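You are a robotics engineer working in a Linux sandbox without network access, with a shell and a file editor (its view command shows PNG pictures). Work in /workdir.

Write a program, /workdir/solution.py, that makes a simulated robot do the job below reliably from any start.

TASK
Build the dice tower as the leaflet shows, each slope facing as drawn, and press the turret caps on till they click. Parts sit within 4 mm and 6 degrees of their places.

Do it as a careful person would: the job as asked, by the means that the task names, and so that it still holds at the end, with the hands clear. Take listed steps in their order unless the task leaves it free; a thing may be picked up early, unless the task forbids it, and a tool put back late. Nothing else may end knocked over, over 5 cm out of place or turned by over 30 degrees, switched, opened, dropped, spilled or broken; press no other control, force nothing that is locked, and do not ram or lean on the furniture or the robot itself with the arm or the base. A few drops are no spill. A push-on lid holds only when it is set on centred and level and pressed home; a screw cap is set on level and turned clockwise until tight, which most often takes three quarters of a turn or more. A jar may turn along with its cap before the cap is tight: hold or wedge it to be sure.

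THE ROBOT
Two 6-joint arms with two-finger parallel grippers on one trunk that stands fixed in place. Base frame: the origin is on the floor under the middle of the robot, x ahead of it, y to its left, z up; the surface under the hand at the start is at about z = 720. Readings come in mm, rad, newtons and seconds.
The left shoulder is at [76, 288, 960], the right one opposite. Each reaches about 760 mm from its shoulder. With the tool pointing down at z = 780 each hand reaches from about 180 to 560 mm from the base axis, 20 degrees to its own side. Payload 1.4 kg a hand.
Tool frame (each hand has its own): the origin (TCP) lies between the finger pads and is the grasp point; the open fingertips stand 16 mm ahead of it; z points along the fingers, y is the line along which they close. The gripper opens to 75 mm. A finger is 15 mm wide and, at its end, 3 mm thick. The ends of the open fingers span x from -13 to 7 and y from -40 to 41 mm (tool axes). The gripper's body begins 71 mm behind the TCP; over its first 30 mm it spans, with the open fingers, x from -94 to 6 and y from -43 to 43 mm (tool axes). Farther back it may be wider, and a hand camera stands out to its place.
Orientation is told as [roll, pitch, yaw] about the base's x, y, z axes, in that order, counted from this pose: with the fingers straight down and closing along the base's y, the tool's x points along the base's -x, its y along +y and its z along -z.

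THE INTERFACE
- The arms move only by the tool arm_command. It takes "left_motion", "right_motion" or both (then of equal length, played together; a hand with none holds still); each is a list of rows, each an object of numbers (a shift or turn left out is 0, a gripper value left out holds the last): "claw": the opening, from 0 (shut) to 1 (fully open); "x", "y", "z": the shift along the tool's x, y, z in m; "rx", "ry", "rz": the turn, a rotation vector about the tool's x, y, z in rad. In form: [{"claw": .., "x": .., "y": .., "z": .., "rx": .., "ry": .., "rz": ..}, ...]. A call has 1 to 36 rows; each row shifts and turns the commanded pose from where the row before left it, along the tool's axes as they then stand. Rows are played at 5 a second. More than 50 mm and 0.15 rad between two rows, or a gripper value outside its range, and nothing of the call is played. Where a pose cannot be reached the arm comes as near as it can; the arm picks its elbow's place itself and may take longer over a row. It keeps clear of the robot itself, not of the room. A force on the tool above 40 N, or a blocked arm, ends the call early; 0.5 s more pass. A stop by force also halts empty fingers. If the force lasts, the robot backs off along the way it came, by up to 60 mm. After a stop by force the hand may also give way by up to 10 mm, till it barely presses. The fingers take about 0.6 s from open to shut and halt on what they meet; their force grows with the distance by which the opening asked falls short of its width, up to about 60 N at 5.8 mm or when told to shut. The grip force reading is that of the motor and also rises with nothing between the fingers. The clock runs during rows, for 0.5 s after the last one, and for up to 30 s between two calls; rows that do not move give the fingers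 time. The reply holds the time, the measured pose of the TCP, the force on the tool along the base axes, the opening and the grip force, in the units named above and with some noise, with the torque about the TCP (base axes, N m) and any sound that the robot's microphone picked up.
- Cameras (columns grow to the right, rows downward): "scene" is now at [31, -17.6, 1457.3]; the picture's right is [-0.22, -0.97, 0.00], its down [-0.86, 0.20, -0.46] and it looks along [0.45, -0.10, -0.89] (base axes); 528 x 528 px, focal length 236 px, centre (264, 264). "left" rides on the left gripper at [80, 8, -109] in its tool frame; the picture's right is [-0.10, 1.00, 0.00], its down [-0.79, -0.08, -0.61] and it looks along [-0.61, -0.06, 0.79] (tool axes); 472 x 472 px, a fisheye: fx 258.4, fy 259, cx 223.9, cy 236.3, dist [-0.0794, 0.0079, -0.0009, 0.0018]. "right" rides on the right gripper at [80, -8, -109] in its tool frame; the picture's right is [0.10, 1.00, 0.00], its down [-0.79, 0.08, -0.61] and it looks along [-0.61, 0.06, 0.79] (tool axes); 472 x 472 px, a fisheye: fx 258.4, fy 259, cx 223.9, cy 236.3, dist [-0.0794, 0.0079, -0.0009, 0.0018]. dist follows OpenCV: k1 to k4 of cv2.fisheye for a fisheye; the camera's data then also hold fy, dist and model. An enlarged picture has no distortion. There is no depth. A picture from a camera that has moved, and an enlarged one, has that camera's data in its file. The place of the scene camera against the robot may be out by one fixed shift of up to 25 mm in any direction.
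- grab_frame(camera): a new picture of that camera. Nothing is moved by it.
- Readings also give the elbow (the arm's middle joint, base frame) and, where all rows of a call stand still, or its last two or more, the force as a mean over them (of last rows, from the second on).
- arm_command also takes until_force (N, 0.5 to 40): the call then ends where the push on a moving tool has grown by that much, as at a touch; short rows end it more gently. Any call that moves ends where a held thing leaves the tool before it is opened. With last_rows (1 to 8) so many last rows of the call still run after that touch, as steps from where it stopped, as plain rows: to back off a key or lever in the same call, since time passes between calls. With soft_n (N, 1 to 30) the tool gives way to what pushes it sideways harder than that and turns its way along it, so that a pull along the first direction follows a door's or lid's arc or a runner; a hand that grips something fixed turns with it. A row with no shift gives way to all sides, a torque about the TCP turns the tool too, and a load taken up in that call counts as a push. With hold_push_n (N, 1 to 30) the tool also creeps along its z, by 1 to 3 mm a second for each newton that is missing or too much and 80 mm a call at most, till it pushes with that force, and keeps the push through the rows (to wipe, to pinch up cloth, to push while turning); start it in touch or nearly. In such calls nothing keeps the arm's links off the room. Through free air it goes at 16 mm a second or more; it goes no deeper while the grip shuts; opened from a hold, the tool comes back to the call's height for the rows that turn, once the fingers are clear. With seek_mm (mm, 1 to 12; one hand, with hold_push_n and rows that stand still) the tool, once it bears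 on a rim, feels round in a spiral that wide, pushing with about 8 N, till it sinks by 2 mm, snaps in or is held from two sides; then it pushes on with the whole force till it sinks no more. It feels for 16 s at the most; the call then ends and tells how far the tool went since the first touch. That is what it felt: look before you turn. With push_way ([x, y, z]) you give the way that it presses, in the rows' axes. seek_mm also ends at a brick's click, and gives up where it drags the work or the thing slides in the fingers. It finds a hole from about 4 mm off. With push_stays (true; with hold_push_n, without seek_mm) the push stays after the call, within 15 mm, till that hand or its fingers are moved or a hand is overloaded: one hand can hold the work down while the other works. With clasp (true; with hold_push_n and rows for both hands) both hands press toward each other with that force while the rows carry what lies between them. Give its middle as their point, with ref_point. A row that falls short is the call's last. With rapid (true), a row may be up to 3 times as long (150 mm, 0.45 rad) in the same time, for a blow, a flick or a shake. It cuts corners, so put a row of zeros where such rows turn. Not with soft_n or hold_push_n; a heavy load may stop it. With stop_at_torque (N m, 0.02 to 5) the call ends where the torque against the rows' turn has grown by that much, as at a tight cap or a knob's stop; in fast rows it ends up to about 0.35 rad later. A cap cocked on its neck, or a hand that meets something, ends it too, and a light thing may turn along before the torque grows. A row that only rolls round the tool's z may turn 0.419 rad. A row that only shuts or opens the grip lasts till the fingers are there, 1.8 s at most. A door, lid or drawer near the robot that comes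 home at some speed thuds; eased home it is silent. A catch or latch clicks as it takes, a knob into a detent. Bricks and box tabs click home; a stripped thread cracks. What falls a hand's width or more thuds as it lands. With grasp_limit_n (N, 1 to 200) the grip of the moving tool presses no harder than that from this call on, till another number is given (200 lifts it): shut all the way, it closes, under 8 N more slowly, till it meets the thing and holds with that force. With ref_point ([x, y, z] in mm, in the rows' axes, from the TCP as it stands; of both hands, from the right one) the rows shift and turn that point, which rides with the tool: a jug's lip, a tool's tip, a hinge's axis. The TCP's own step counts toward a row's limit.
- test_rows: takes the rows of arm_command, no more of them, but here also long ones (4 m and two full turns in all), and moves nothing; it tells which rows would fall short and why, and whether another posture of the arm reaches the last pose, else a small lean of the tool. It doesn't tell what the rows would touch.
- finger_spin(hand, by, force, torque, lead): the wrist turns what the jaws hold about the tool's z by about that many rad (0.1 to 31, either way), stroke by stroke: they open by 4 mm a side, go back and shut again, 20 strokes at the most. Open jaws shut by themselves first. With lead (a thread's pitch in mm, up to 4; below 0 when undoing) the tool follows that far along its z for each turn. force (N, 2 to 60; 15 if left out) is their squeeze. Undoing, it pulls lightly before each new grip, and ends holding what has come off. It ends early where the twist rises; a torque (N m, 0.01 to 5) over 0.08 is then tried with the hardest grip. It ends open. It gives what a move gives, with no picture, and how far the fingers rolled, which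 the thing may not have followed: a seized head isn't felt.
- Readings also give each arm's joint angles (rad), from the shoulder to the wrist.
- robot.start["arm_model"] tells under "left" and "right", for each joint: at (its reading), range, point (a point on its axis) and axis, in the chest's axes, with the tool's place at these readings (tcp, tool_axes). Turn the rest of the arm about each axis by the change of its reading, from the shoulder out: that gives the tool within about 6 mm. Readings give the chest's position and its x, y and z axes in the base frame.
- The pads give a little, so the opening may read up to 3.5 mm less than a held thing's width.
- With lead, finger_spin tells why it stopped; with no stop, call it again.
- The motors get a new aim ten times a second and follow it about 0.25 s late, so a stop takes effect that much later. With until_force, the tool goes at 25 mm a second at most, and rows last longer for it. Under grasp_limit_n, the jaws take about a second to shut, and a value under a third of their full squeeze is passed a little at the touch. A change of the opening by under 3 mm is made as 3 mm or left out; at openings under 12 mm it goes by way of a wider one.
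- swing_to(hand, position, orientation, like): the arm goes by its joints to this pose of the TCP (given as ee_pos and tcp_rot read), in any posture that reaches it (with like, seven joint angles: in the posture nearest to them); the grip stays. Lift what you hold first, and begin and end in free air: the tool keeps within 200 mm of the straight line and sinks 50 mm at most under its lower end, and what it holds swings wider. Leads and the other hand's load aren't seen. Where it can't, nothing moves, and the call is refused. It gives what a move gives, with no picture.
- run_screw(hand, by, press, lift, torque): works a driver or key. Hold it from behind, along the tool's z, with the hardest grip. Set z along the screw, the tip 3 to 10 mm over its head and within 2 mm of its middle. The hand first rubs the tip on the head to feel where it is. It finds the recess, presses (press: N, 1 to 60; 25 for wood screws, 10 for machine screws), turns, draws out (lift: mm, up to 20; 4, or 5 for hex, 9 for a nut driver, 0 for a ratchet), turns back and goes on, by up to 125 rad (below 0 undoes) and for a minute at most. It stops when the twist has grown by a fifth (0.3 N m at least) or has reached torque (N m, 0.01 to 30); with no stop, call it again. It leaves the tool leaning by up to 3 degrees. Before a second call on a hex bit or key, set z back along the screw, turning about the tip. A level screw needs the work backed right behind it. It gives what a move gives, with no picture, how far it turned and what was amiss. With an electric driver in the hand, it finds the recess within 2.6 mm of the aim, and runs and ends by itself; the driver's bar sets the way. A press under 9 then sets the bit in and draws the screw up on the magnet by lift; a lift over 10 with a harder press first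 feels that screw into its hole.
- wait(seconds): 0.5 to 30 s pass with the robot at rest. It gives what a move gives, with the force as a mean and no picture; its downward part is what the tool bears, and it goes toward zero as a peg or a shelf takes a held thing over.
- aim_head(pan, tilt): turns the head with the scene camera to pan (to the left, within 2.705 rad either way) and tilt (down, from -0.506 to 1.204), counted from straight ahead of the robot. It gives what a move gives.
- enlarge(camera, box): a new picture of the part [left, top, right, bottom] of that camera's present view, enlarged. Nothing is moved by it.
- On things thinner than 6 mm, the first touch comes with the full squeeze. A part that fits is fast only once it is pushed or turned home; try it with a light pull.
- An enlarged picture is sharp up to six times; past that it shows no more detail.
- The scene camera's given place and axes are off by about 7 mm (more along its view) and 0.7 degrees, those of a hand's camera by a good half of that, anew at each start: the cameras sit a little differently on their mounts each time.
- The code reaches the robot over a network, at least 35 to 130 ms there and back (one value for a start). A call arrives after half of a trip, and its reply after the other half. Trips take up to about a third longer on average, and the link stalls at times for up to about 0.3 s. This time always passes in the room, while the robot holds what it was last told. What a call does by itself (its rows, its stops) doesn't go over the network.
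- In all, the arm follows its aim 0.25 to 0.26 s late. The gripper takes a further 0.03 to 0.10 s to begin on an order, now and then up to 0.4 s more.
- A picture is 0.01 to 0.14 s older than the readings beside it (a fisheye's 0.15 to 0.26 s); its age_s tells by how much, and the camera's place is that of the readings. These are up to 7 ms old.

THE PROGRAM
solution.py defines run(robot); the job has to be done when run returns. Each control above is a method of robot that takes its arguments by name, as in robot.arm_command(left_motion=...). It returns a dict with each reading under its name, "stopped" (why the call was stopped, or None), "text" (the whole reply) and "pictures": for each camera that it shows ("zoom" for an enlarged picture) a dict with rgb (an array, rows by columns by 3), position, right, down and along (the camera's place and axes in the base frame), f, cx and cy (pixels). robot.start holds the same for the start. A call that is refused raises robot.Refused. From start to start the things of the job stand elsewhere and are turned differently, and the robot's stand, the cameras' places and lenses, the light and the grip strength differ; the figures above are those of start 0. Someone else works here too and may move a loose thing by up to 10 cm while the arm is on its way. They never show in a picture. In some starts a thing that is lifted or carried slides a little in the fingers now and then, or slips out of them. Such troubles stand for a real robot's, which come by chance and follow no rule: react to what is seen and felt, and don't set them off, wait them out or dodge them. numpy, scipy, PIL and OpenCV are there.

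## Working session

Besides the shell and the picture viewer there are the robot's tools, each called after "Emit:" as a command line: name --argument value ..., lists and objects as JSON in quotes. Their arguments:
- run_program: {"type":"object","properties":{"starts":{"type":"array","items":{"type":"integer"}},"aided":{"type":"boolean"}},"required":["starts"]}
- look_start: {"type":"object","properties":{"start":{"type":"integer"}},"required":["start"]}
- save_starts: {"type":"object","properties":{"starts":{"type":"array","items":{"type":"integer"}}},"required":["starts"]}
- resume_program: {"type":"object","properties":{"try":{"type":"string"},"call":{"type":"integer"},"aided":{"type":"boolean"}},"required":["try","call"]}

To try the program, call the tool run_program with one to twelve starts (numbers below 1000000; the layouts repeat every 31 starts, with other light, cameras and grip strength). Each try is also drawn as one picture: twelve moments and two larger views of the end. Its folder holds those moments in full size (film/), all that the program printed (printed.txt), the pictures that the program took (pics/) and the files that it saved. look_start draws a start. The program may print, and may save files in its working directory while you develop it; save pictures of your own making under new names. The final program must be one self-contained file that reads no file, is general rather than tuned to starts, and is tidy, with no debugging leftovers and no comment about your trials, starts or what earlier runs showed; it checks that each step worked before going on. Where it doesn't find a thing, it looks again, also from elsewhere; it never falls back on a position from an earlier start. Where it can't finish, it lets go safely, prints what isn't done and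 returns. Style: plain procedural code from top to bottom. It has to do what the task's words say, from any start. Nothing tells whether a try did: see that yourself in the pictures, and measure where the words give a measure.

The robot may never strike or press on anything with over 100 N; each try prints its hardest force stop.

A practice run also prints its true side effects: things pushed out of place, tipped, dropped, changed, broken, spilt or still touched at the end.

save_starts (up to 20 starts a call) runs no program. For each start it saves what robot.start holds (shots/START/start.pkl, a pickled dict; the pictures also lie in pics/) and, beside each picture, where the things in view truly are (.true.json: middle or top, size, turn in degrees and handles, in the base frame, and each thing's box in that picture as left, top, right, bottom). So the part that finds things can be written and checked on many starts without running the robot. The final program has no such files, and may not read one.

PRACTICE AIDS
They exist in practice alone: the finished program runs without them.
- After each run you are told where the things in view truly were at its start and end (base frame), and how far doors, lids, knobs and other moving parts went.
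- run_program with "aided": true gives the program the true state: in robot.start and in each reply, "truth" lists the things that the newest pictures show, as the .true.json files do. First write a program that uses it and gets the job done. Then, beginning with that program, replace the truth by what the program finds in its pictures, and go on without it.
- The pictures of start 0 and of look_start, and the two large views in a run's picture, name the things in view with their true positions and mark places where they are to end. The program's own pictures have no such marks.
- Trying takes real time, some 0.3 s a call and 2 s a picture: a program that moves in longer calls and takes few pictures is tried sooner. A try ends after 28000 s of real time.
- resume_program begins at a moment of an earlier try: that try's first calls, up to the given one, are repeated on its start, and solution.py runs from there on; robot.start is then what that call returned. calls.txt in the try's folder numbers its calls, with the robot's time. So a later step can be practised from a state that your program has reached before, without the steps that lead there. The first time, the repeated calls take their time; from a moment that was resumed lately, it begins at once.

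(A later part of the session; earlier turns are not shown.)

```bash
cd /workdir && cat src/8_track.py; cat tools/tail.py
```

```text
# ---------------------------------------------------------------- keeping track of the parts

def the_base():
    return all_of("base")[0]


def built_in():
    return [thing for thing in world.things if thing.step]


def open_steps():
    return [step for step in STEPS if all(part.step is not step for part in built_in())]


def loose_parts():
    return [thing for thing in world.things
            if thing.kind in HOLDS and thing.kind != "base" and not thing.step and not holder_of(thing)]


def set_pose(part, pose):
    part.pose = pose
    if part.kind == "base":
        for thing in built_in():
            thing.pose = pose @ thing.seat


def middle_of(part):
    return moved(part.pose, KINDS[part.kind].model.middle)


def marks_on(part):
    edges = KINDS[part.kind].model.edges
    return moved(part.pose, edges[::len(edges) // 40 + 1])


def screens_besides(*parts):
    things = world.things + [thing for arm in world.arms for thing in arm_things(arm)]
    return as_screens([thing for thing in things if thing not in parts])


def find_again(view, part, mm, degrees, good=0.55, trust=0.035):
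    """Looks for a part near where it was, first as lying level, then a little farther off; tells whether it is there."""
    screens, tries = screens_besides(part), [(part.pose, mm, degrees, good), (part.pose, np.multiply(3, mm), 3 * degrees, good)]
    level = levelled(part.kind, part.pose)
    if level is not None and not part.racked:
        tries.insert(0, (level, mm, (0.6, 0.6, degrees), good + 0.1))
    for *doubts, enough in tries:
        pose, quality = identify([view], part.kind, *doubts, screens, 0.25, 1 if part.racked else trust)
        if quality > enough:
            set_pose(part, pose)
            return True
    return False


def look_at_part(arm, part, mm, degrees, trust=1.0):
    view = hand_view(arm, moved(part.pose, KINDS[part.kind].model.corners), 6 + 3 * np.max(mm))
    return find_again(view, part, mm, degrees, trust=trust)


def watch(arm, part, marks, first_eye, postures=()):
    """Brings a hand to where its camera sees the marks on a part best, and from another side than a first eye does.

    postures: those that the other arm will take, of which the first is in the picture. Tells if there is such a place.
    """
    point, working = marks.mean(0), [arm_things(other(arm), joints) for joints in postures]
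    options, eyes = viewpoints(arm, point, 190, 380, sum(working, obstacles(arm)), 50)
    if len(options):
        screens = [thing for thing in sum(working[:1], world.things) if thing is not part and thing.kind not in UNSEEN]
        worth = (share_in_sight(eyes, marks, screens) + 0.5 * length(np.cross(unit(eyes - point), unit(first_eye - point)))
                 - length(eyes - point) / 900 - span(options, joints_now(arm)) / 6000)
        travel(arm, options[worth.argmax()])
    return len(options) > 0


def look_closely(part):
    """Checks with a hand's camera a part whose pose is in doubt: it may lie nearer to the head or farther from it."""
    point, eye = middle_of(part), world.head[:3, 3]
    for arm in sorted(world.arms, key=lambda arm: length(point - arm.root[:3, 3])):
        park(other(arm))
        if watch(arm, part, marks_on(part), eye):
            view, screens = hand_view(arm, point, KINDS[part.kind].model.radius + 45), screens_besides(part)
            fits = [identify([view], part.kind, shift(*unit(eye - point) * nearer) @ part.pose, 4, 5, screens, 0.25, 0.035)
                    for nearer in (0, 14, -14, 28, -28)]
            pose, quality = max(fits, key=lambda item: item[1])
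            if quality > 0.55:
                part.pose, part.sure = pose, True
                return
    world.things.remove(part)
    world.mirages.append(part)
    raise Trouble(f"the {part.kind} is not where it seemed to be")


def search_for(view, kind, rests, good=0.55):
    """Looks for the parts of a kind that are not accounted for, resting in one of the given ways."""
    missing = sum(step.kind == kind for step in STEPS) - len(all_of(kind))
    for part in find_parts(view, kind, missing, rests, good=good) if missing > 0 else []:
        part.pose, part.sure = settled(kind, part.pose), False
        world.things.append(part)
        find_again(view, part, (3, 3, 0.5), 2)


def search_table(view):
    for kind in ("crown", "chute", "ramp", "cap", "post", "fence", "gate", "wall", "window"):
        upright, *others = KINDS[kind].rests
        for rests in ([upright, *others],) if kind == "cap" else ([upright], others):
            search_for(view, kind, rests)


def hunt(kind):
    """Looks for a lost part that may lean or lie on something: with the head, then with the hands' cameras."""
    rests, known = KINDS[kind].rests, len(all_of(kind))
    rests = [lifted(rest, height) for rest in rests for height in (0, 12, 25)] + [
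        turn(axis, angle) @ rest for rest in rests for axis in (X, Y) for angle in (-0.7, -0.3, 0.3, 0.7)]
    for arm in world.arms:
        park(arm)
    search_for(overview(), kind, rests, 0.5)
    for (x, y), arm in product(((480, 80), (330, 330), (560, 330), (260, 30)), world.arms):
        if len(all_of(kind)) > known:
            return
        park(other(arm))
        point = np.array([x, y * arm.side, TABLE])
        postures, eyes = viewpoints(arm, point, 300, 420, obstacles(arm), 50)
        if len(postures):
            travel(arm, postures[(unit(eyes - point)[:, 2] + world.dice.uniform(0, 0.3, len(eyes))).argmax()])
            search_for(hand_view(arm, point, 230), kind, rests, 0.5)
    if len(all_of(kind)) == known:
        world.mirages = []
        raise Trouble(f"a {kind} is missing")


def find_tower(view):
    """Looks over the whole table for the base with all that has been built on it."""
    base, parts = the_base(), built_in()
    pieces = [solid(moved(part.seat, piece.points), piece.paint) for part in parts for piece in KINDS[part.kind].model.solids]
    KINDS["tower"] = kind_of(model(base_pieces() + pieces, 4.0), "brown")
    known = world.things
    world.things = [thing for thing in known if thing.kind in ("rack", "leaflet")]
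    found = find_parts(view, "tower", 1, [UPRIGHT], 4)
    world.things = known
    if not found:
        raise Trouble("the base is not to be seen")
    set_pose(base, found[0].pose)


def survey():
    """With the arms out of the way, checks where everything is and looks for what has gone astray."""
    for arm in world.arms:
        park(arm)
    view = overview()
    if not holder_of(the_base()) and not find_again(view, the_base(), (3, 3, 1), 1):
        find_tower(view)
    for part in loose_parts():
        before, screens = part.pose, [thing for thing in world.things if thing is not part and thing.kind not in UNSEEN]
        if find_again(view, part, (3, 3, 1.5), 2.5, 0.5):
            if near(part.kind, before, part.pose, 7, 6):
                part.pose = before
            else:
                part.sure = part.racked = False
        elif (part.failures or not part.racked) and share_in_sight(world.head[None, :3, 3], marks_on(part), screens)[0] > 0.6:
            world.things.remove(part)
    search_table(view)


def first_survey(tilt):
    """Finds the base and the rack, calibrates the arms and the cameras on them, and finds the loose parts."""
    for arm in world.arms:
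        park(arm)
    world.things = all_of("mast")
    world.robot.aim_head(pan=0.0, tilt=tilt)
    note(world.robot.wait(seconds=0.5))
    world.head = camera_pose(world.robot.grab_frame(camera="scene")["pictures"]["scene"])
    view = overview()
    map_table(view)
    found = [part for kind in ("base", "full_rack") for part in find_parts(view, kind, 1, [UPRIGHT], 12)]
    if len(found) < 2:
        raise Trouble("the base and the rack are not to be seen")
    base, rack = found
    base_as_seen, clutter = base.pose, new_thing("clutter", shift(0, 0, TABLE))
    world.things += [base, rack, clutter]
    calibrate_arms(base)
    view = overview()
    calibrate_head(view, base, rack, base_as_seen)
    world.things.remove(clutter)
    rack.kind = "rack"
    map_table(view)
    take_stock(view, rack)
    search_table(view)
    for part in loose_parts():
        part.sure = True


def get_bearings():
    for tilt in (1.0, 0.92, 1.08, 1.0):
        try:
            return first_survey(tilt)
        except (Trouble, ValueError) as trouble:
            print(f"Trying again: {trouble}.")
    raise Trouble("the parts are not to be seen")
import pickle, time, traceback, os
OPT = dict(m.split('=') for m in MODE if '=' in m)
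D = Record(n=0, t=0.0, depth=0, trace=open('trace.txt', 'w', buffering=1), states={}, last=None, t0=time.time(), readings=[])
def say(*a): D.trace.write('%4d %6.1f %s%s\n' % (D.n, D.t, ' ' * D.depth, ' '.join(str(x) for x in a)))
def fmt(v, k=1): return '[' + ' '.join('%.*f' % (k, x) for x in np.ravel(v)) + ']'
class Logged:
    def __init__(self, robot): self.robot = robot; self.start = robot.start; self.Refused = robot.Refused
    def __getattr__(self, name):
        def call(**kw):
            r = getattr(self.robot, name)(**kw); D.n += 1
            if 'time' in r:
                D.t = r['time']; D.last = r
                D.readings.append((D.n, name, {k: v for k, v in r.items() if k not in ('pictures', 'text', 'truth')}, [a.aim for a in getattr(world, 'arms', [])]))
                odd = {k: v for k, v in r.items() if not k.startswith(('left', 'right', 'chest', 'head', 'time', 'text', 'pictures', 'truth')) and v is not None}
                odd.update({i: l for i, l in enumerate(r['text'].split('\n')) if not l.startswith(('left_', 'right_', 'chest', 'head', 'time')) and 'joints allow' not in l and l.strip() and l not in getattr(D, 'told', ())})
                D.told = getattr(D, 'told', set()) | {l for l in odd.values() if isinstance(l, str) and not any(w in l for w in ('click', 'thud', 'sound', 'stop'))}
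                if odd: say('!!', str(odd)[:200])
            if r.get('truth'): D.truth = r['truth']; D.readings.append((D.n, 'truth', D.truth, None))
            return r
        return call
def state(*extra):
    return pickle.dumps((D.n, {k: v for k, v in world.__dict__.items() if k not in ('robot', 'lenses', 'grasps')}, extra))
def flat(x):
    if isinstance(x, Record): return ('R', {k: flat(v) for k, v in x.__dict__.items()}, id(x))
    if isinstance(x, (list, tuple)): return ('L' if isinstance(x, list) else 'T', [flat(v) for v in x])
    return ('V', x)
def unflat(x, seen):
    if x[0] == 'R':
        if x[2] not in seen: seen[x[2]] = Record(); seen[x[2]].__dict__.update({k: unflat(v, seen) for k, v in x[1].items()})
        return seen[x[2]]
    if x[0] in 'LT': return (list if x[0] == 'L' else tuple)(unflat(v, seen) for v in x[1])
    return x[1]
def snap(name, args):
    w = Record(**{k: v for k, v in world.__dict__.items() if k not in ('robot', 'lenses', 'grasps')})
    with open('states.pkl', 'ab') as f: pickle.dump((D.n, D.t, name, getattr(D, 'step', -1), flat([w, list(args)])), f)
def brief(x):
    if isinstance(x, Record):
        if hasattr(x, 'side'): return x.name
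        if hasattr(x, 'failures'): return '%s@%s' % (x.kind, fmt([*x.pose[:3, 3], np.degrees(heading(x.pose)), np.degrees(np.arccos(min(x.pose[2, 2], 1)))], 0))
        if hasattr(x, 'entries'): return 'step%d' % [i for i, s in enumerate(STEPS) if s.kind == x.kind and np.allclose(s.seat, x.seat)][0]
        if hasattr(x, 'aside'): return 'place%s' % fmt([*x.pose[:3, 3], np.degrees(heading(x.pose))], 0)
        if hasattr(x, 'width'): return 'grasp%s' % fmt([*moved(x.pose, (0, 0, PAD)), x.width], 0)
        return ''
    if isinstance(x, np.ndarray) and x.shape == (4, 4): return 'T%s' % fmt([*x[:3, 3], np.degrees(np.arccos(np.clip(-x[2, 2], -1, 1)))], 0)
    if isinstance(x, (float, np.floating)): return '%.2f' % x
    if isinstance(x, (bool, np.bool_, int, str)): return str(x)
    if isinstance(x, tuple): return ' '.join(brief(v) for v in x)
    return ''
def hook(name, before=True, after=None, keep=False):
    inner = globals()[name]
    def outer(*a, **k):
        if name == 'do_step': D.step = STEPS.index(open_steps()[0])
        if keep: snap(name, a)
        if before: say(name, brief(a), D.step if name == 'do_step' else '')
        D.depth += 1; t0 = time.process_time(); n0 = D.n; p0 = [x.pose.copy() for x in a if hasattr(x, 'failures')]
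        try: r = inner(*a, **k)
        except (Trouble, Replan, ValueError) as e:
            if not hasattr(e, 'told'): e.told = True; say('RAISE', name, repr(e), traceback.format_exc() if isinstance(e, ValueError) else '')
            raise
        finally: D.depth -= 1
        told = after and after(r, a, Record(cpu=time.process_time() - t0, calls=D.n - n0, p0=p0))
        if told not in (None, ''): say('=', name, told)
        return r
    globals()[name] = outer
def change(a, b): s = to_step(inverse(a) @ b); return fmt(b[:3, 3] - a[:3, 3]) + fmt(np.degrees(a[:3, :3] @ s[3:]))
for name in ('take', 'set_down', 'build_in', 'survey', 'back_off', 'hunt', 'look_closely', 'drag', 'put_back', 'check_seat', 'find_tower', 'let_go', 'post_watch', 'hover_at', 'first_survey'): hook(name, keep=name in ('survey', 'post_watch', 'hunt', 'look_closely', 'drag', 'check_seat'))
hook('do_step', keep=True)
hook('plan_hop', False, lambda r, a, i: 'None ' + brief(a[0]) if r is None else brief(r) + ' q' + fmt(joints_for(r[0], r[2]), 2) + fmt(joints_for(r[0], r[4]), 2) + ' cpu %.1f' % i.cpu, True)
hook('line_up', False, lambda r, a, i: '%.2f in %d' % (r, i.calls))
hook('lower_to', True, lambda r, a, i: '%s h %.1f' % (r, height_over(a[1], a[0].held)))
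hook('push_on', False, lambda r, a, i: fmt(a[1]) + ' z %.1f F' % hand_pose(a[0])[2, 3] + fmt(D.last[a[0].name + '_contact_force']) + (' h %.1f' % height_over(open_steps()[0], a[0].held) if a[0].held else ''))
hook('set_fingers', False, lambda r, a, i: '%.1f -> %.1f' % (a[1], a[0].gap))
hook('route', False, lambda r, a, i: '%s %d cpu %.1f' % (a[0].name, len(r), i.cpu))
hook('sight_base', False, lambda r, a, i: bool(r))
hook('calibrate_arms', False, lambda r, a, i: ' '.join(fmt(x.offsets * 1e3, 0) for x in world.arms))
hook('search_table', False, lambda r, a, i: ' '.join(brief(t) for t in loose_parts()) + ' cpu %.1f' % i.cpu)
_identify, _fit, _follow = identify, fit, follow
def identify(*a, **k):
    r = _identify(*a, **k); D.q = getattr(D, 'q', [])[-1:] + [r[1]]; return r
def fit(views, bodies, *a, **k):
    _fit(views, bodies, *a, **k); D.fit = ' '.join('%.0f/%d' % (b.agree * 100, b.count) for b in bodies)
def follow(arm, path, *a, **k):
    r = _follow(arm, path, *a, **k)
    if OPT.get('moves'): say('.', arm.name, len(path), 'miss', fmt(hand_pose(arm)[:3, 3] - tool_pose(arm, np.array(path[-1]))[:3, 3]), fmt((joints_now(arm) - path[-1]) * 1e3, 0))
    return r
NAMES = {'dice tower base':'base','dice ramp':'ramp','dice chute':'chute','corner post':'post','wall panel':'wall','window panel':'window','gate panel':'gate','tower crown':'crown','end fence':'fence','turret cap':'cap'}
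def vs_truth(part):
    c = [np.array(t['centre']) for t in getattr(D, 'truth', []) if NAMES.get(t.get('name')) == part.kind and 'centre' in t]
    return ' vs truth ' + fmt(min((middle_of(part) - x for x in c), key=length)) if c else ''
hook('look_at_part', False, lambda r, a, i: '%s q %.2f %s tilt %.1f' % (r, D.q[-1], change(i.p0[0], a[1].pose), np.degrees(np.arccos(min(a[1].pose[2, 2], 1)))) + vs_truth(a[1]), True)
hook('find_in_fingers', False, lambda r, a, i: '%s q %.2f grip %s' % (r, D.q[-1], fmt(to_step(a[0].grip) * (1, 1, 1, 57.3, 57.3, 57.3))) + vs_truth(a[0].held), True)
hook('note_if_seated', False, lambda r, a, i: '%s %s' % (r, D.fit) if r or D.depth > 1 else '')
hook('look_at_work', False, lambda r, a, i: '%s d %s in base %s cpu %.1f' % (D.fit, change(i.p0[0], a[1].pose), fmt(to_step(inverse(the_base().pose) @ a[1].pose) * (1, 1, 1, 57.3, 57.3, 57.3)), i.cpu) + vs_truth(a[1]), True)
_run, _open_steps, _persist, _set_up, _get_bearings = run, open_steps, persist, set_up, get_bearings
D.order = eval('list(%s)' % OPT.get('steps', 'range(17)'))
def open_steps():
    left = _open_steps(); return [STEPS[k] for k in D.order if STEPS[k] in left]
def persist():
    try: _persist()
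    except Trouble as e:
        if not OPT.get('skip') or open_steps()[0].kind not in ('fence', 'cap', *PANELS): raise
        print('skipping', e); D.order.remove(STEPS.index(open_steps()[0]))
        for arm in world.arms: withdraw(arm)
def resumed(robot):
    folder, n = OPT['resume'].split(':'); folder = '/workdir/runs/' + folder
    world.lenses = pickle.load(open(folder + '/lenses.pkl', 'rb')); world.grasps = {kind: grasps_of(kind) for kind in HOLDS}; world.robot = robot
    with open(folder + '/states.pkl', 'rb') as f:
        while True:
            s = pickle.load(f)
            if s[0] == int(n) and s[2] == 'do_step': break
    world.__dict__.update(unflat(s[4], {})[0].__dict__); D.n, D.t = s[0], s[1]
    for part in built_in(): part.step = min(STEPS, key=lambda k: (k.kind != part.kind, length(k.seat[:3, 3] - part.seat[:3, 3])))
def set_up(robot):
    (resumed if 'resume' in OPT else _set_up)(robot); pickle.dump(world.lenses, open('lenses.pkl', 'wb'))
def get_bearings():
    if 'resume' not in OPT: _get_bearings()
#EXTRA
def run(robot):
    try: _run(Logged(robot))
    except Exception: print(traceback.format_exc()[-700:]); say(traceback.format_exc())
    finally:
        pickle.dump(D.readings, open('readings.pkl', 'wb')); print('calls', D.n, 'sim', D.t, 'real %.0f cpu %.0f' % (time.time() - D.t0, time.process_time()))
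```

```bash
cd /workdir && cat src/2_vision.py src/3_find.py; cat tools/sol.py tools/ed.py tools/show; ls runs; ls runs/017_start19 017_start19 | head -30
```

```text
# ---------------------------------------------------------------- fitting models to pictures

def link(pose, mm=0.0, degrees=0.0):
    """A pose that a fit may change, with its doubt along and about its own axes."""
    return Record(pose=pose.copy(), doubt=np.r_[np.ones(3) * mm, np.radians(np.ones(3) * degrees)])


def hinge(pose, point, mm, degrees):
    """A chain for a pose that is in doubt about a given point, in the axes that the pose is given in."""
    return [link(shift(*point), mm, degrees), link(shift(*-np.asarray(point)) @ pose)]


def chained(chain):
    T = np.eye(4)
    for part in chain:
        T = T @ part.pose
    return T


def body(shape, chain):
    return Record(model=shape, chain=chain)


def camera_pose(picture):
    u, _, v = np.linalg.svd(np.array([picture["right"], picture["down"], picture["along"]]).T)
    T = shift(*picture["position"])
    T[:3, :3] = u @ v
    return T


def as_view(picture, chain):
    light = cv2.GaussianBlur(picture["rgb"].astype(np.float32) ** 1.5 / 16, (0, 0), 0.7)
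    return Record(rgb=picture["rgb"], light=light, chain=chain, far=None, f=picture["f"],
                  centre=np.array([picture["cx"], picture["cy"]]) - 0.5, size=np.array(light.shape[1::-1]))


def pixels(view, points):
    """Where points, given in the camera's frame, lie in an enlarged picture."""
    return view.centre + view.f * points[..., :2] / np.maximum(points[..., 2:], 1e-3)


def hidden(solids, eyes, points):
    """Which of the points have one of the solids between them and the eye. A solid around the eye doesn't count."""
    hit = np.zeros(len(points), bool)
    reach, ray = length(eyes - points), unit(eyes - points)
    for piece in solids:
        middle = piece.points.mean(0)
        radius = length(piece.points - middle).max()
        ahead = ((middle - points) * ray).sum(1)
        i = np.flatnonzero(~hit & (length(middle - points) ** 2 - ahead ** 2 < radius ** 2) & (ahead > -radius))
        if len(i):
            rate = ray[i] @ piece.planes[:, :3].T
            t = -(points[i] @ piece.planes[:, :3].T + piece.planes[:, 3] + 0.15) / np.where(np.abs(rate) < 1e-9, 1e-9, rate)
            enter, leave = np.where(rate <= -1e-9, t, 0).max(1), np.where(rate > -1e-9, t, 1e9).min(1)
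            hit[i] = (np.maximum(enter, 0) < leave) & (leave < reach[i])
    return hit


def facing_edges(shape, eyes):
    ray = unit(eyes[..., None, :] - shape.edges)
    left, right = (ray * shape.left).sum(-1), (ray * shape.right).sum(-1)
    across = np.abs((ray * shape.along).sum(-1)) < 0.985
    return np.where(shape.smooth, left * right < 0, np.maximum(left, right) > 0.02) & across


def in_sight(view, thing, points, i, screens):
    """Those of the thing's points, numbered i, that lie in the picture with nothing in front of them."""
    pose, camera = chained(thing.chain), chained(view.chain)
    u = pixels(view, moved(inverse(camera) @ pose, points[i]))
    i = i[((u > 4) & (u < view.size - 5)).all(1)]
    for screen in screens:
        if len(i):
            into = inverse(chained(screen.chain))
            i = i[~hidden(screen.model.solids, moved(into, camera[:3, 3]), moved(into @ pose, points[i]))]
    return i


def seen_edges(view, thing, screens):
    eye = moved(inverse(chained(thing.chain)), chained(view.chain)[:3, 3])
    return in_sight(view, thing, thing.model.edges, np.flatnonzero(facing_edges(thing.model, eye)), screens)


def trace(view, thing, i):
    """Edge points in the picture: pixels, normals, places before the camera, and pixels along the normal per mm."""
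    into = inverse(chained(view.chain)) @ chained(thing.chain)
    places = moved(into, thing.model.edges[i])
    u = pixels(view, places)
    slope = np.stack([pixels(view, places + 0.01 * axis) - u for axis in np.eye(3)], -1) * 100
    way = unit(np.einsum("nij,nj->ni", slope, thing.model.along[i] @ into[:3, :3].T))
    normal = np.c_[-way[:, 1], way[:, 0]]
    return u, normal, places, np.einsum("nij,ni->nj", slope, normal)


def nearest_edge(view, u, normal, reach):
    """How many pixels along its normal each point is from a step in colour, and how strong that is."""
    offsets = np.arange(-2 * reach - 1, 2 * reach + 2) * 0.5
    strip = 0
    for aside in (-1.5, 0, 1.5):
        p = ((u + aside * normal[:, ::-1] * (1, -1))[:, None] + normal[:, None] * offsets[:, None]).astype(np.float32)
        strip = strip + cv2.remap(view.light, p[..., 0], p[..., 1], cv2.INTER_LINEAR, borderMode=cv2.BORDER_REPLICATE)
    step = length((strip[:, 2:] - strip[:, :-2]) / (strip.mean(1, keepdims=True) + 60))
    peak = (step[:, 1:-1] >= step[:, :-2]) & (step[:, 1:-1] > step[:, 2:])
    k = np.argmax(peak * np.sqrt(np.minimum(step[:, 1:-1], 0.25)) * np.exp(-(offsets[2:-2] / reach) ** 2), axis=1)
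    row = np.arange(len(u))
    a, b, c = step[row, k], step[row, k + 1], step[row, k + 2]
    return offsets[k + 2] + 0.25 * np.clip((a - c) / np.minimum(a - 2 * b + c, -1e-6), -1, 1), b * peak[row, k]


def fit(views, bodies, screens=(), reaches=(6, 4, 3, 3, 2, 2)):
    """Moves all links in doubt till model edges lie on picture edges, and notes on each body how well they do."""
    chains = [item.chain for item in [*views, *bodies]]
    links = list({id(part): part for chain in chains for part in chain if part.doubt.any()}.values())
    column = {id(part): 6 * k for k, part in enumerate(links)}
    first = [inverse(part.pose) for part in links]
    prior = np.concatenate([1 / np.maximum(part.doubt, 1e-5) ** 2 for part in links])
    for thing in bodies:
        thing.agree, thing.count = 0.0, 0
    for number, reach in enumerate(reaches):
        if number in (0, len(reaches) // 2):
            pairs = [(view, k, seen_edges(view, thing, [*bodies, *screens])) for view in views for k, thing in enumerate(bodies)]
        found = []
        for view, k, i in pairs:
            if len(i):
                u, normal, places, gain = trace(view, bodies[k], i)
                camera = chained(view.chain)
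                places, gain, rows = moved(camera, places), gain @ camera[:3, :3].T, np.zeros((len(i), len(prior)))
                for sign, chain in ((1, bodies[k].chain), (-1, view.chain)):
                    for depth, part in enumerate(chain):
                        if id(part) in column:
                            frame = chained(chain[:depth + 1])
                            local, at = gain @ frame[:3, :3], column[id(part)]
                            rows[:, at:at + 6] += sign * np.c_[local, np.cross(moved(inverse(frame), places), local)]
                found.append((rows, *nearest_edge(view, u, normal, reach), np.full(len(i), k)))
        if not found:
            return
        rows, miss, strength, owner = map(np.concatenate, zip(*found))
        used = np.concatenate([to_step(before @ part.pose) for before, part in zip(first, links)])
        change = np.zeros(len(prior))
        for width in (0.6, 0.35, 0.25):
            weight = np.clip((strength - 0.015) / 0.08, 0, 1) / (1 + ((miss - rows @ change) / (width * reach)) ** 2) ** 2
            change = np.linalg.solve(rows.T @ (rows * weight[:, None]) + np.diag(prior), rows.T @ (weight * miss) - prior * used)
        for part in links:
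            part.pose = part.pose @ from_step(change[column[id(part)]:][:6])
    good = (np.abs(miss - rows @ change) < 0.9) & (strength > 0.03)
    for k, thing in enumerate(bodies):
        thing.count = (owner == k).sum()
        thing.agree = good[owner == k].sum() / max(thing.count, 1)


def edge_distances(view):
    """For each of eight directions, how far (in quarter pixels) every pixel is from an edge that runs that way."""
    if view.far is None:
        level = cv2.GaussianBlur(np.log(view.light + 20), (0, 0), 0.7)
        gx, gy = cv2.Sobel(level, cv2.CV_32F, 1, 0), cv2.Sobel(level, cv2.CV_32F, 0, 1)
        xx, xy, yy = (np.einsum("ijk,ijk->ij", a, b) for a, b in ((gx, gx), (gx, gy), (gy, gy)))
        way, size = 0.5 * np.arctan2(2 * xy, xx - yy), 125 * np.sqrt(xx + yy)
        edge = cv2.Canny((size * np.cos(way)).astype(np.int16), (size * np.sin(way)).astype(np.int16), 25, 45, L2gradient=True)
        rows, columns = np.nonzero(edge)
        view.far = np.empty((8, *edge.shape), np.uint8)
        for k in range(8):
            alike, free = np.cos(2 * way[rows, columns] - k * np.pi / 4) > 0.8, np.ones_like(edge)
            free[rows[alike], columns[alike]] = 0
            view.far[k] = np.minimum(cv2.distanceTransform(free, cv2.DIST_L2, 3) * 4, 255)
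    return view.far


def direction_number(normal):
    return np.round(np.arctan2(normal[..., 1], normal[..., 0]) * 8 / np.pi).astype(int) % 8


def edge_worth(width):
    return (1 / (1 + (np.arange(256) / 4 / width) ** 2)).astype(np.float32)


def search(views, bodies, loose, screens=(), count=3000):
    """Moves one link, anywhere within its doubt, to where the most model edges lie near picture edges."""
    dice, found = np.random.default_rng(0), []
    for (number, view), thing in product(enumerate(views), bodies):
        on_body, on_view = ([part is loose for part in item.chain] for item in (thing, view))
        i = seen_edges(view, thing, [*bodies, *screens]) if any(on_body) != any(on_view) else []
        if len(i):
            sign, chain = (1, thing.chain[:on_body.index(True) + 1]) if any(on_body) else (-1, view.chain[:on_view.index(True) + 1])
            u, normal, places, _ = trace(view, thing, i)
            into = inverse(chained(view.chain)) @ chained(chain)
            local = moved(inverse(into), places)
            motions = [*np.eye(3), *(np.cross(axis, local) for axis in np.eye(3))]
            slope = np.stack([pixels(view, moved(into, local + sign * 1e-4 * motion)) - u for motion in motions], -1) * 1e4
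            found.append((u, slope * loose.doubt, direction_number(normal), np.full(len(i), number)))
    if not found:
        return
    u, slope, direction, owner = map(np.concatenate, zip(*found))
    some = dice.permutation(len(u))[:240]
    u, slope, direction, owner = u[some], slope[some], direction[some], owner[some]

    def score(trials, width):
        total = 0
        for number, view in enumerate(views):
            i = owner == number
            p = (slope[i] @ trials.T + u[i, :, None] + 0.5).astype(np.int32).clip(0, view.size[:, None] - 1)
            total = total + edge_worth(width)[edge_distances(view)[direction[i, None], p[:, 1], p[:, 0]]].sum(0)
        return total / len(u) - 0.004 * (trials ** 2).sum(1)

    gain = np.einsum("nij,nik->jk", slope, slope) / len(u)
    trials = np.vstack([np.zeros(6), dice.normal(size=(count, 6))])
    for width in np.geomspace(max(np.sqrt(np.trace(gain)) / 5, 2), 1.2, 6):
        best = trials[np.argsort(-score(trials, width))[:count // 30]]
        jitter = np.linalg.cholesky(np.linalg.inv(gain / (0.6 * width) ** 2 + 6 * np.eye(6)))
        trials = np.vstack([best, np.repeat(best, 14, 0) + dice.normal(size=(14 * len(best), 6)) @ jitter.T])
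    loose.pose = loose.pose @ from_step(trials[score(trials, 1.2).argmax()] * loose.doubt)


# ---------------------------------------------------------------- finding things on the table

# Redness, yellowness and log brightness of each paint, and how far the first two may stray.
PAINTS = dict(brown=(0.15, 0.10, -0.6, 0.05), felt=(-0.17, 0.18, -0.8, 0.05), dowel=(0.05, 0.10, 0.5, 0.04),
              green=(-0.28, 0.29, -0.6, 0.08), pale=(0.02, 0.05, 0.3, 0.045), orange=(0.32, 0.18, -0.2, 0.06),
              wood=(0.22, 0.15, -0.6, 0.07), brick=(0.08, 0.13, 0.25, 0.04), red=(0.45, 0.06, -0.6, 0.07),
              glass=(-0.05, 0.02, 0.05, 0.05), grey=(-0.01, 0.01, -0.15, 0.035), yellow=(0.14, 0.30, -0.2, 0.06),
              blue=(-0.09, -0.24, -0.2, 0.09), table=(-0.01, 0.02, 0.0, 0.03), board=(0.09, 0.13, 0.3, 0.04),
              paper=(0.0, 0.01, 0.7, 0.03))
PAINT_NUMBER = {name: k for k, name in enumerate(PAINTS)}
UNSEEN = ("leaflet", "mast", "clutter")


def paint_likeness():
    """For each paint, how like it every one of 32 x 32 x 32 colours is."""
    r, g, b = (np.indices((32, 32, 32)).reshape(3, -1) * 8 + 9) / 94
    total = r + g + b
    return np.array([np.exp(-0.5 * (((r - g) / total - red) ** 2 + ((g - b) / total - yellow) ** 2) / stray ** 2
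                            - 0.5 * ((np.log(total / 3) - bright) / 0.9) ** 2)
                     for red, yellow, bright, stray in PAINTS.values()], np.float32)


LIKENESS = paint_likeness()


def colour_numbers(rgb):
    levels = rgb.astype(np.uint16) >> 3
    return levels[..., 0] << 10 | levels[..., 1] << 5 | levels[..., 2]


def likeness(view, points, paints):
    """How like the given paints the picture is where it shows these points of the room."""
    u = np.round(pixels(view, moved(inverse(chained(view.chain)), points))).astype(int).clip(0, view.size - 1)
    return LIKENESS[paints, colour_numbers(view.rgb[u[..., 1], u[..., 0]])]


def paint_numbers(names):
    return np.array([PAINT_NUMBER[name] for name in names], int)


def colour_match(views, thing, screens):
    """How well the faces of a fitted body have the colours that they should, from 0 to 1."""
    shape, pose, found = thing.model, chained(thing.chain), []
    for view in views:
        eye = moved(inverse(pose), chained(view.chain)[:3, 3])
        i = np.flatnonzero((unit(eye - shape.spots[:900]) * shape.normals[:900]).sum(1) > 0.15)
        i = in_sight(view, thing, shape.spots, i, [thing, *screens])
        found += list(likeness(view, moved(pose, shape.spots[i]), paint_numbers(shape.paints[i])))
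    return np.mean(np.minimum(np.array(found) * 2, 1)) if found else 0.0


def map_table(view):
    """Notes the outlines of the table and of the boards on it, and where the leaflet stands."""
    grid = np.stack(np.meshgrid(np.arange(170, 900, 4), np.arange(-700, 700, 4), [TABLE + 4], indexing="ij"), -1)[:, :, 0]
    u = np.round(pixels(view, moved(inverse(chained(view.chain)), grid))).astype(int).clip(0, view.size - 1)
    bright = view.rgb[u[..., 1], u[..., 0]].mean(-1)
    grey, wooden = (likeness(view, grid, PAINT_NUMBER[name]) for name in ("table", "board"))
    bright /= np.median(bright[grey > 0.3])

    def patches(mask, least):
        mask = cv2.morphologyEx(mask.astype(np.uint8), cv2.MORPH_OPEN, np.ones((3, 3), np.uint8))
        _, labels, stats, _ = cv2.connectedComponentsWithStats(mask, connectivity=4)
        return [grid[labels == k][:, :2].astype(np.float32) for k in np.flatnonzero(stats[:, 4] > least) if k]

    world.table = cv2.convexHull(np.vstack(patches((grey > 0.1) & (bright > 0.68) & (bright < 1.4), 800)))
    world.boards = [moved(rack.pose, list(product((-40, 240), (-120, 120), [0])))[:, :2] for rack in all_of("rack")]
    if world.boards:
        wooden_top = (wooden > 0.3) & (depth_inside(world.table, grid) > 0) & (depth_inside(world.boards[0], grid) < -90)
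        world.boards += [cv2.boxPoints(cv2.minAreaRect(patch)) for patch in patches(wooden_top, 800)]
    paper = patches((bright > 1.4) & (likeness(view, grid, PAINT_NUMBER["paper"]) > 0.1) & (grid[..., 0] > 600), 300)
< truncated lines 284-333 >
.../ folds / count) @ lying
    centre = places.mean(0)
    eyes = moved(inverse(shift(*centre) @ poses), camera[:3, 3])

    def template(points, facing, most):
        order = np.random.default_rng(0).permutation(len(points))
        i = order[np.argsort(~facing[:, order], axis=1, kind="stable")[:, :most]]
        room = moved(poses, points[i]) + centre
        clear = np.take_along_axis(facing, i, 1).ravel() & ~hidden(shape.solids, eyes.repeat(i.shape[1], 0), points[i].reshape(-1, 3))
        for screen in screens:
            into = inverse(chained(screen.chain))
            clear &= ~hidden(screen.model.solids, moved(into, camera[:3, 3]), moved(into, room.reshape(-1, 3)))
        clear = clear.reshape(i.shape)
        return i, moved(inverse(camera), room).astype(np.float32), (clear / np.maximum(clear.sum(1, keepdims=True), most / 3))

    def lookup(points, offsets):
        p = points[None] + offsets[:, None, None]
        scale = np.float32(view.f) / p[..., 2]
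        return [(p[..., k] * scale + np.float32(view.centre[k] + 0.5)).astype(np.int32).clip(0, view.size[k] - 1) for k in (1, 0)]

    i, edges, edge_share = template(shape.edges, facing_edges(shape, eyes), 110)
    way = pixels(view, edges + shape.along[i] @ np.swapaxes(poses[:, :3, :3], 1, 2) @ camera[:3, :3]) - pixels(view, edges)
    direction = direction_number(way[..., ::-1] * (-1, 1))
    facing = (unit(eyes[:, None] - shape.spots[:300]) * shape.normals[:300]).sum(-1) > 0.15
    j, spots, spot_share = template(shape.spots[:300], facing, 40)
    paints, worth = paint_numbers(shape.paints[:300])[j], edge_worth(0.45 * step * view.f / length(camera[:3, 3] - centre))
    scores = []
    for offsets in np.array_split(((places - centre) @ camera[:3, :3]).astype(np.float32), len(places) * count // 3000 + 1):
        row, column = lookup(edges, offsets)
        lines = (worth[edge_distances(view)[direction, row, column]] * edge_share).sum(-1)
        row, column = lookup(spots, offsets)
        colours = (np.minimum(2 * LIKENESS[paints, colour_numbers(view.rgb[row, column])], 1) * spot_share).sum(-1)
        scores.append(lines * (0.15 + colours))
    scores = np.vstack(scores)
    return scores.max(1), poses[scores.argmax(1)]


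def candidates(view, kind, rest, places, step, screens, most):
    """The best separate poses for a resting part among those places that show its paint nearby."""
    shape, lying = KINDS[kind].model, resting(kind, rest)
    spots = moved(spins(4) @ lying, shape.spots[shape.paints == KINDS[kind].paint][:10]).reshape(-1, 3)
    places = places[(likeness(view, places[:, None] + spots, PAINT_NUMBER[KINDS[kind].paint]) > 0.3).mean(1) > 0.2]
    cells, found = np.floor(places[:, :2] / 130), []
    for cell in np.unique(cells, axis=0):
        some = places[(cells == cell).all(1)]
        scores, poses = scan(view, kind, rest, some, step, screens)
        found += [(scores[k], shift(*some[k]) @ poses[k], some[k]) for k in np.argsort(-scores)[:60]]
    best = []
    for score, pose, place in sorted(found, key=lambda item: -item[0]):
        if len(best) < most and all(length(place - other) > 2.2 * step for _, _, other in best):
            best.append((score, pose, place))
    return [(score, pose) for score, pose, _ in best]


def untwisted(kind, pose, before):
    """The turn of a round part about its own axis cannot be seen, so it is left as it was before."""
    return pose @ turn(Z, -to_step(inverse(before) @ pose)[5]) if KINDS[kind].folds > 4 else pose


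def refine(views, kind, pose, mm, degrees, screens=()):
    """Fits one part near a pose; gives the fitted pose, and how well its edges and its colours agree, from 0 to 1."""
    shape = KINDS[kind].model
    part = body(shape, hinge(pose, moved(pose, shape.middle), mm, degrees))
    search(views, [part], part.chain[0], screens)
    fit(views, [part], screens, (4, 3, 2, 2))
    return untwisted(kind, chained(part.chain), pose), part.agree * min(part.count / 25, 1), colour_match(views, part, screens)


def near(kind, a, b, mm, degrees):
    """Whether two poses of a part are within so many mm and degrees, counting turns that look the same as none."""
    middle = KINDS[kind].model.middle
    angle = min(length(to_step(inverse(a @ spin) @ b)[3:]) for spin in spins(KINDS[kind].folds))
    if KINDS[kind].folds > 4:
        angle = np.arccos(min(a[:3, 2] @ b[:3, 2], 1))
    return length(moved(a, middle) - moved(b, middle)) < mm and np.degrees(angle) < degrees


def overlap(kind, pose, things):
    """The share of a part that would lie within one of the things."""
    spots = moved(pose, KINDS[kind].model.spots[:150])
    return max([np.mean(box_distances(spots, thing.pose, KINDS[thing.kind].model.boxes) < 1.5) for thing in things], default=0)


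def box_distances(points, pose, boxes):
    local = moved(inverse(pose), points)[..., None, :]
    beyond = np.maximum(boxes[:, 0] - local, local - boxes[:, 1])
    return (length(np.maximum(beyond, 0)) + np.minimum(beyond.max(-1), 0)).min(-1)


def as_screens(things):
    return [body(KINDS[thing.kind].model, [link(thing.pose)]) for thing in things if thing.kind not in UNSEEN]


def identify(views, kind, pose, mm, degrees, screens=(), colour_share=0.6, trust=0.0):
    """Like refine, but also tries the part turned in the ways that look much the same; gives a pose and its quality.

    Another turn has to be better by trust than the given one; with a trust of 1, none is tried.
    """
    fits = [refine(views, kind, pose, mm, degrees, screens)]
    fits += [refine(views, kind, fits[0][0] @ flip, 1.5, 1.5, screens) for flip in KINDS[kind].lookalikes if trust < 1]
    fits = [(pose, edges * (1 - colour_share + colour_share * colours)) for pose, edges, colours in fits]
    return max(fits, key=lambda item: item[1] + 0.06 * (item[0][2, 2] > 0.9) + trust * (item is fits[0]))


def levelled(kind, pose, most=0.22):
    """The pose turned about the part's middle so that it lies as it would at rest, or None if that takes a wider turn."""
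    if KINDS[kind].folds > 4:
        ups = [np.r_[unit(pose[2, :2]) * length(rest[2, :2]), rest[2, 2]] for rest in KINDS[kind].rests]
    else:
        ups = [(rest @ spin)[2, :3] for rest in KINDS[kind].rests for spin in spins(KINDS[kind].folds)]
    up = pose[:3, :3] @ max(ups, key=lambda up: up @ pose[2, :3])
    middle, axis = moved(pose, KINDS[kind].model.middle), np.cross(up, UP)
    righting = from_step(np.r_[0, 0, 0, unit(axis) * np.arcsin(min(length(axis), 1))])
    return shift(*middle) @ righting @ shift(*-middle) @ pose if up[2] > np.cos(most) else None


def settled(kind, pose, mm=10):
    """The pose at which a part rests on the table or on a board, if one is within so many mm of the given pose."""
    level = levelled(kind, pose, min(mm / KINDS[kind].model.radius, 0.22))
    if level is None:
        return pose
    if KINDS[kind].folds > 4:
        level = level @ turn(Z, np.arctan2(level[2, 1], level[2, 0]))
    corners = moved(level, KINDS[kind].model.corners)
    drop = corners[:, 2].min() - ground(corners.mean(0))
    return shift(0, 0, -drop) @ level if abs(drop) < mm else pose


def find_parts(view, kind, wanted, rests, unsure=2.0, good=0.55):
    """Looks over the whole table for so many parts of a kind, besides the things that are known."""
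    step = np.clip(KINDS[kind].model.radius / 14, 4, 9)
    places = np.stack(np.meshgrid(np.arange(160, 810, step), np.arange(-680, 680, step), [0.0]), -1).reshape(-1, 3)
    places[:, 2] = ground(places)
    local = moved(inverse(chained(view.chain)), places)
    pictured = (np.abs(pixels(view, local) / view.size - 0.5) < 0.5).all(1) & (local[:, 2] > 2 * KINDS[kind].model.radius)
    places = places[pictured & (depth_inside(world.table, places) > -15)]
    for leaflet in all_of("leaflet"):
        places = places[box_distances(places + UP, leaflet.pose, KINDS["leaflet"].model.boxes) > 0]
    screens, found = as_screens(world.things), []
    tried = [item for rest in rests for item in candidates(view, kind, rest, places, step, screens, 3 * wanted + 2)]
    tried.sort(key=lambda item: -item[0])
    fitted = [identify([view], kind, pose, (0.55 * step, 0.55 * step, unsure), 3, screens)
              for score, pose in tried[:4 * wanted + min(2 * len(rests), 24)] if score > 0.5 * tried[0][0]]
    for pose, quality in sorted(fitted, key=lambda item: -item[1]):
        mirage = any(thing.kind == kind and near(kind, thing.pose, pose, 12, 12) for thing in world.mirages)
        if len(found) < wanted and quality > good and not mirage and overlap(kind, pose, world.things + found) < 0.25:
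            found.append(new_thing(kind, pose))
    return found


def take_stock(view, rack):
    """Notes the parts that stand in the rack, and tells the panels apart by their colours."""
    for kind, place in STOCK:
        part, others = new_thing(kind, rack.pose @ place), [new_thing(k, rack.pose @ p) for k, p in STOCK if p is not place]
        if kind in PANELS:
            part.kind = max(PANELS, key=lambda panel: colour_match(
                [view], body(KINDS[panel].model, [link(part.pose)]), as_screens(others)))
        part.racked = True
        world.things.append(part)
import os; os.environ['OPENBLAS_NUM_THREADS']='1'
import glob,pickle,time,sys,json
for _f in sorted(glob.glob('/workdir/src/[0-9]*.py')): exec(compile(open(_f).read(),_f,'exec'))
from mont import mont
np.set_printoptions(linewidth=200,suppress=True,precision=2)
def load(run): return {e['n']:e for e in pickle.load(open(f'/workdir/runs/{run}/log.pkl','rb'))}
def pic(e): return list(e['r']['pictures'].values())[0]
def draw(v,bodies,screens=(),scale=1,crop=None,im=None):
    if im is None: im=cv2.resize(np.ascontiguousarray(v.rgb[:,:,::-1]),None,fx=scale,fy=scale,interpolation=cv2.INTER_CUBIC)
    U=[]
    for b in bodies:
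        i=seen_edges(v,b,[*bodies,*screens])
        if not len(i): continue
        u,n,_,_=trace(v,b,i); d,s=nearest_edge(v,u,n,2); U.append(u)
        for p,dd,ss in zip((u+.5)*scale-.5,d,s):
            cv2.circle(im,(int(round(p[0]*8)),int(round(p[1]*8))),5,(0,255,0) if abs(dd)<0.9 and ss>0.03 else (255,0,255),-1,cv2.LINE_AA,3)
    if crop and U:
        U=np.vstack(U)*scale; lo=np.maximum(U.min(0)-crop,0).astype(int); hi=(U.max(0)+crop).astype(int); im=im[lo[1]:hi[1],lo[0]:hi[0]]
    return im
NAMES={'dice tower base':'base','dice ramp':'ramp','dice chute':'chute','corner post':'post','wall panel':'wall','window panel':'window','gate panel':'gate','tower crown':'crown','end fence':'fence','turret cap':'cap'}
def true_pose(t):
    k=NAMES[t['name']]; return k,shift(*t['centre'])@turn(Z,np.radians(t['yaw']))@shift(*-KINDS[k].model.middle)
def mosaic(L):
    T=[pic(e) for e in L.values() if e['tag']=='tile']; lo=np.min([(-t['cx'],-t['cy']) for t in T],0); hi=np.max([(528-t['cx'],528-t['cy']) for t in T],0)
    im=np.zeros((int(hi[1]-lo[1])+1,int(hi[0]-lo[0])+1,3),np.uint8)
    for t in T:
        M=np.array([[1,0,-t['cx']-lo[0]],[0,1,-t['cy']-lo[1]]]); cv2.warpAffine(t['rgb'],M,im.shape[1::-1],im,cv2.INTER_CUBIC,cv2.BORDER_TRANSPARENT)
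    return {**T[0],'rgb':im,'cx':-lo[0],'cy':-lo[1]}
def load_world(st):
    d=pickle.load(open(f'/workdir/shots/world{st}.pkl','rb')); world.__dict__.update(d); world.things=[new_thing(t.kind,t.pose) for t in d['things']]+[new_thing('mast',shift(0,0,700))]
    world.arms=[new_arm('left',1),new_arm('right',-1)]; world.dice=np.random.default_rng(0); world.mirages=[]; world.clicks=0
    for a in world.arms: a.reading=np.array([0.9*a.side,0.3,1.4,1.3,0,0]); a.mount=shift(80,8*a.side,-109)
    if not hasattr(world,'grasps'): world.grasps={k:grasps_of(k) for k in HOLDS}
def unflat(x, seen):
    if x[0] == 'R':
        if x[2] not in seen: seen[x[2]] = Record(); seen[x[2]].__dict__.update({k: unflat(v, seen) for k, v in x[1].items()})
        return seen[x[2]]
    if x[0] in 'LT': return (list if x[0] == 'L' else tuple)(unflat(v, seen) for v in x[1])
    return x[1]
def states(run):
    out=[]
    with open(f'/workdir/runs/{run}/states.pkl','rb') as f:
        while True:
            try: out.append(pickle.load(f))
            except EOFError: return out
class Replay:
    def __init__(s,run,n): s.run=run; s.n=n
    def enlarge(s,**k):
        s.n+=1; return {'pictures':{'zoom':saved_pic(s.run,s.n)}}
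def saved_pic(run,n):
    calls=[int(l.split()[0]) for l in open(f'/workdir/runs/{run}/calls.txt') if 'enlarge' in l]
    files=sorted(glob.glob(f'/workdir/runs/{run}/pics/*_zoom.png'),key=lambda f:int(os.path.basename(f).split('_')[0]))
    p=files[calls.index(n)-len(calls)][:-4]; c=json.load(open(p+'.json')); c['rgb']=cv2.imread(p+'.png')[:,:,::-1].copy(); return c
def restore(run,s):
    w,args=unflat(s[4],{}); world.__dict__.update(w.__dict__); world.robot=Replay(run,s[0]); world.lenses=pickle.load(open(f'/workdir/runs/{run}/lenses.pkl','rb'))
    if not hasattr(world,'grasps'): world.grasps={k:grasps_of(k) for k in HOLDS}
    return args
def state_at(run,n,name): return [s for s in states(run) if s[0]==n and s[2]==name][-1]
import builtins
LAST=Record(fit=None)
_fit0=fit
def fit(views,bodies,screens=(),*a,**k):
    _fit0(views,bodies,screens,*a,**k); LAST.fit=(views,bodies,screens); LAST.all=getattr(LAST,'all',[])[-30:]+[LAST.fit]
def overlays(f=None,scale=1.5):
    views,bodies,screens=f or LAST.fit; return [draw(v,bodies,screens,scale) for v in views]
def sub(f,a,b,n=1):
    import glob
    f=glob.glob('/workdir/src/%s*.py'%f)[0] if len(f)<3 else f
    s=open(f).read(); assert s.count(a)>=1,(f,a); assert n==0 or s.count(a)==n,(f,a,s.count(a)); open(f,'w').write(s.replace(a,b))
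def func(f,name,new):
    import glob,re
    f=glob.glob('/workdir/src/%s*.py'%f)[0]; s=open(f).read()
    m=re.search(r'^def %s\(.*?(?=^\S|\Z)'%name,s,re.S|re.M); m=re.search(r'^def %s\(.*?(?=\n\n\n|\n\Z)'%name,s,re.S|re.M); assert m,name
    s=s[:m.start()]+new.strip('\n')+s[m.end():] if new.strip() else s[:m.start()]+s[m.end()+3:]
    open(f,'w').write(s)
#!/bin/bash
# show RUN a b [width]
awk -v a=$2 -v b=$3 '$1>=a && $1<=b' /workdir/runs/$1/trace.txt | grep -v '^ *[0-9]* *[0-9.]* *\. ' | grep -v "joints allow" | grep -v "= route" | sed 's/  */ /g; s/ cpu [0-9.]*//' | cut -c1-${4:-200}
002_start1
003_start0
004_start11
005_start11
006_start11
006_start2
006_start8
007_start11
008_start3
008_start4
008_start6
009_start11
010_start0
011_start15
011_start2
011_start8
012_start0
012_start1
012_start2
012_start3
012_start4
012_start5
012_start6
012_start7
012_start8
012_start9
013_start0
013_start5
014_start0
014_start1
014_start2
014_start5
015_start0
016_start0
016_start1
016_start2
016_start3
016_start4
016_start5
016_start8
016_start9
017_start10
017_start11
017_start12
017_start13
017_start14
017_start15
017_start16
017_start17
017_start18
017_start19
runs/017_start19:
calls.txt
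film
film.png
lenses.pkl
pics
printed.txt
readings.pkl
solution.py
states.pkl
trace.txtls: cannot access '017_start19': No such file or directory
```

```bash
cd /workdir && for s in 19 18; do echo "=== $s"; cat runs/017_start$s/printed.txt | head -20; grep -n "do_step" runs/017_start$s/trace.txt | awk '{printf "%s:%s ", $2,$NF}'; echo; done
```

```text
=== 19
Trying again: the tower is not where it was.
Trying again: the cap has left its place.
Trying again: no way to take the cap.
Trying again: no way to take the cap.
Trying again: no way to take the cap.
Trying again: the cap is not where it seemed to be.
Trying again: the right arm cannot reach so far.
Trying again: the right arm cannot reach so far.
skipping the right arm cannot reach so far
Trying again: the crown has left its place.
Trying again: the crown is not where it seemed to be.
Trying again: the base is not to be seen.
Trying again: the base is not to be seen.
Trying again: the base is not to be seen.
Trying again: the base is not to be seen.
Trying again: the base is not to be seen.
Trying again: no way to take the crown.
Stopped: the base is not to be seen.
Not built in: crown, cap, cap, cap.
calls 985 sim 2043.6 real 4999 cpu 778
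48:3 66:3 90:3 158:4 205:5 243:6 277:16 358:11 395:12 420:12 453:13 472:13 499:13 507:13 554:12 556:Replan() 556:12 556:cap') 565:12 567:Replan() 567:12 567:cap') 576:12 582:Replan() 582:12 584:Replan() 584:12 598:Replan() 598:12 601:Replan() 601:12 601:cap') 610:12 613:Replan() 613:12 616:Replan() 616:12 630:Replan() 630:12 644:12 646:Replan() 646:12 665:12 695:12 727:12 730:Replan() 730:12 773:12 841:13 843:Replan() 843:13 888:11 913:11 965:11 971:11 977:Replan() 977:11 
=== 18
Trying again: the fence does not go into its place.
Trying again: the fence does not go into its place.
Trying again: the right arm cannot reach so far.
Trying again: the right arm cannot hold the fence over its place.
Trying again: the right arm cannot reach so far.
Trying again: the right arm cannot reach so far.
Trying again: the right arm cannot reach so far.
Trying again: the right arm cannot reach so far.
skipping the right arm cannot reach so far
The right hand is not clear: the right arm cannot reach so far.
Trying again: the right arm cannot reach so far.
Trying again: the right arm cannot reach so far.
Trying again: the right arm cannot reach so far.
Trying again: the right arm cannot reach so far.
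Trying again: the right arm cannot reach so far.
Trying again: the right arm cannot reach so far.
Trying again: the right arm cannot reach so far.
Trying again: the right arm cannot reach so far.
Stopped: the right arm cannot reach so far.
The right hand is not clear: the right arm cannot reach so far.
49:3 74:3 115:4 161:5 212:6 249:16 369:16 479:16 497:Replan() 497:16 499:Replan() 499:16 655:16 657:Replan() 657:16 720:16 727:16 734:16 741:16 748:16 749:11 756:11 763:11 770:11 777:11 784:11 791:11 798:11 805:11 
```

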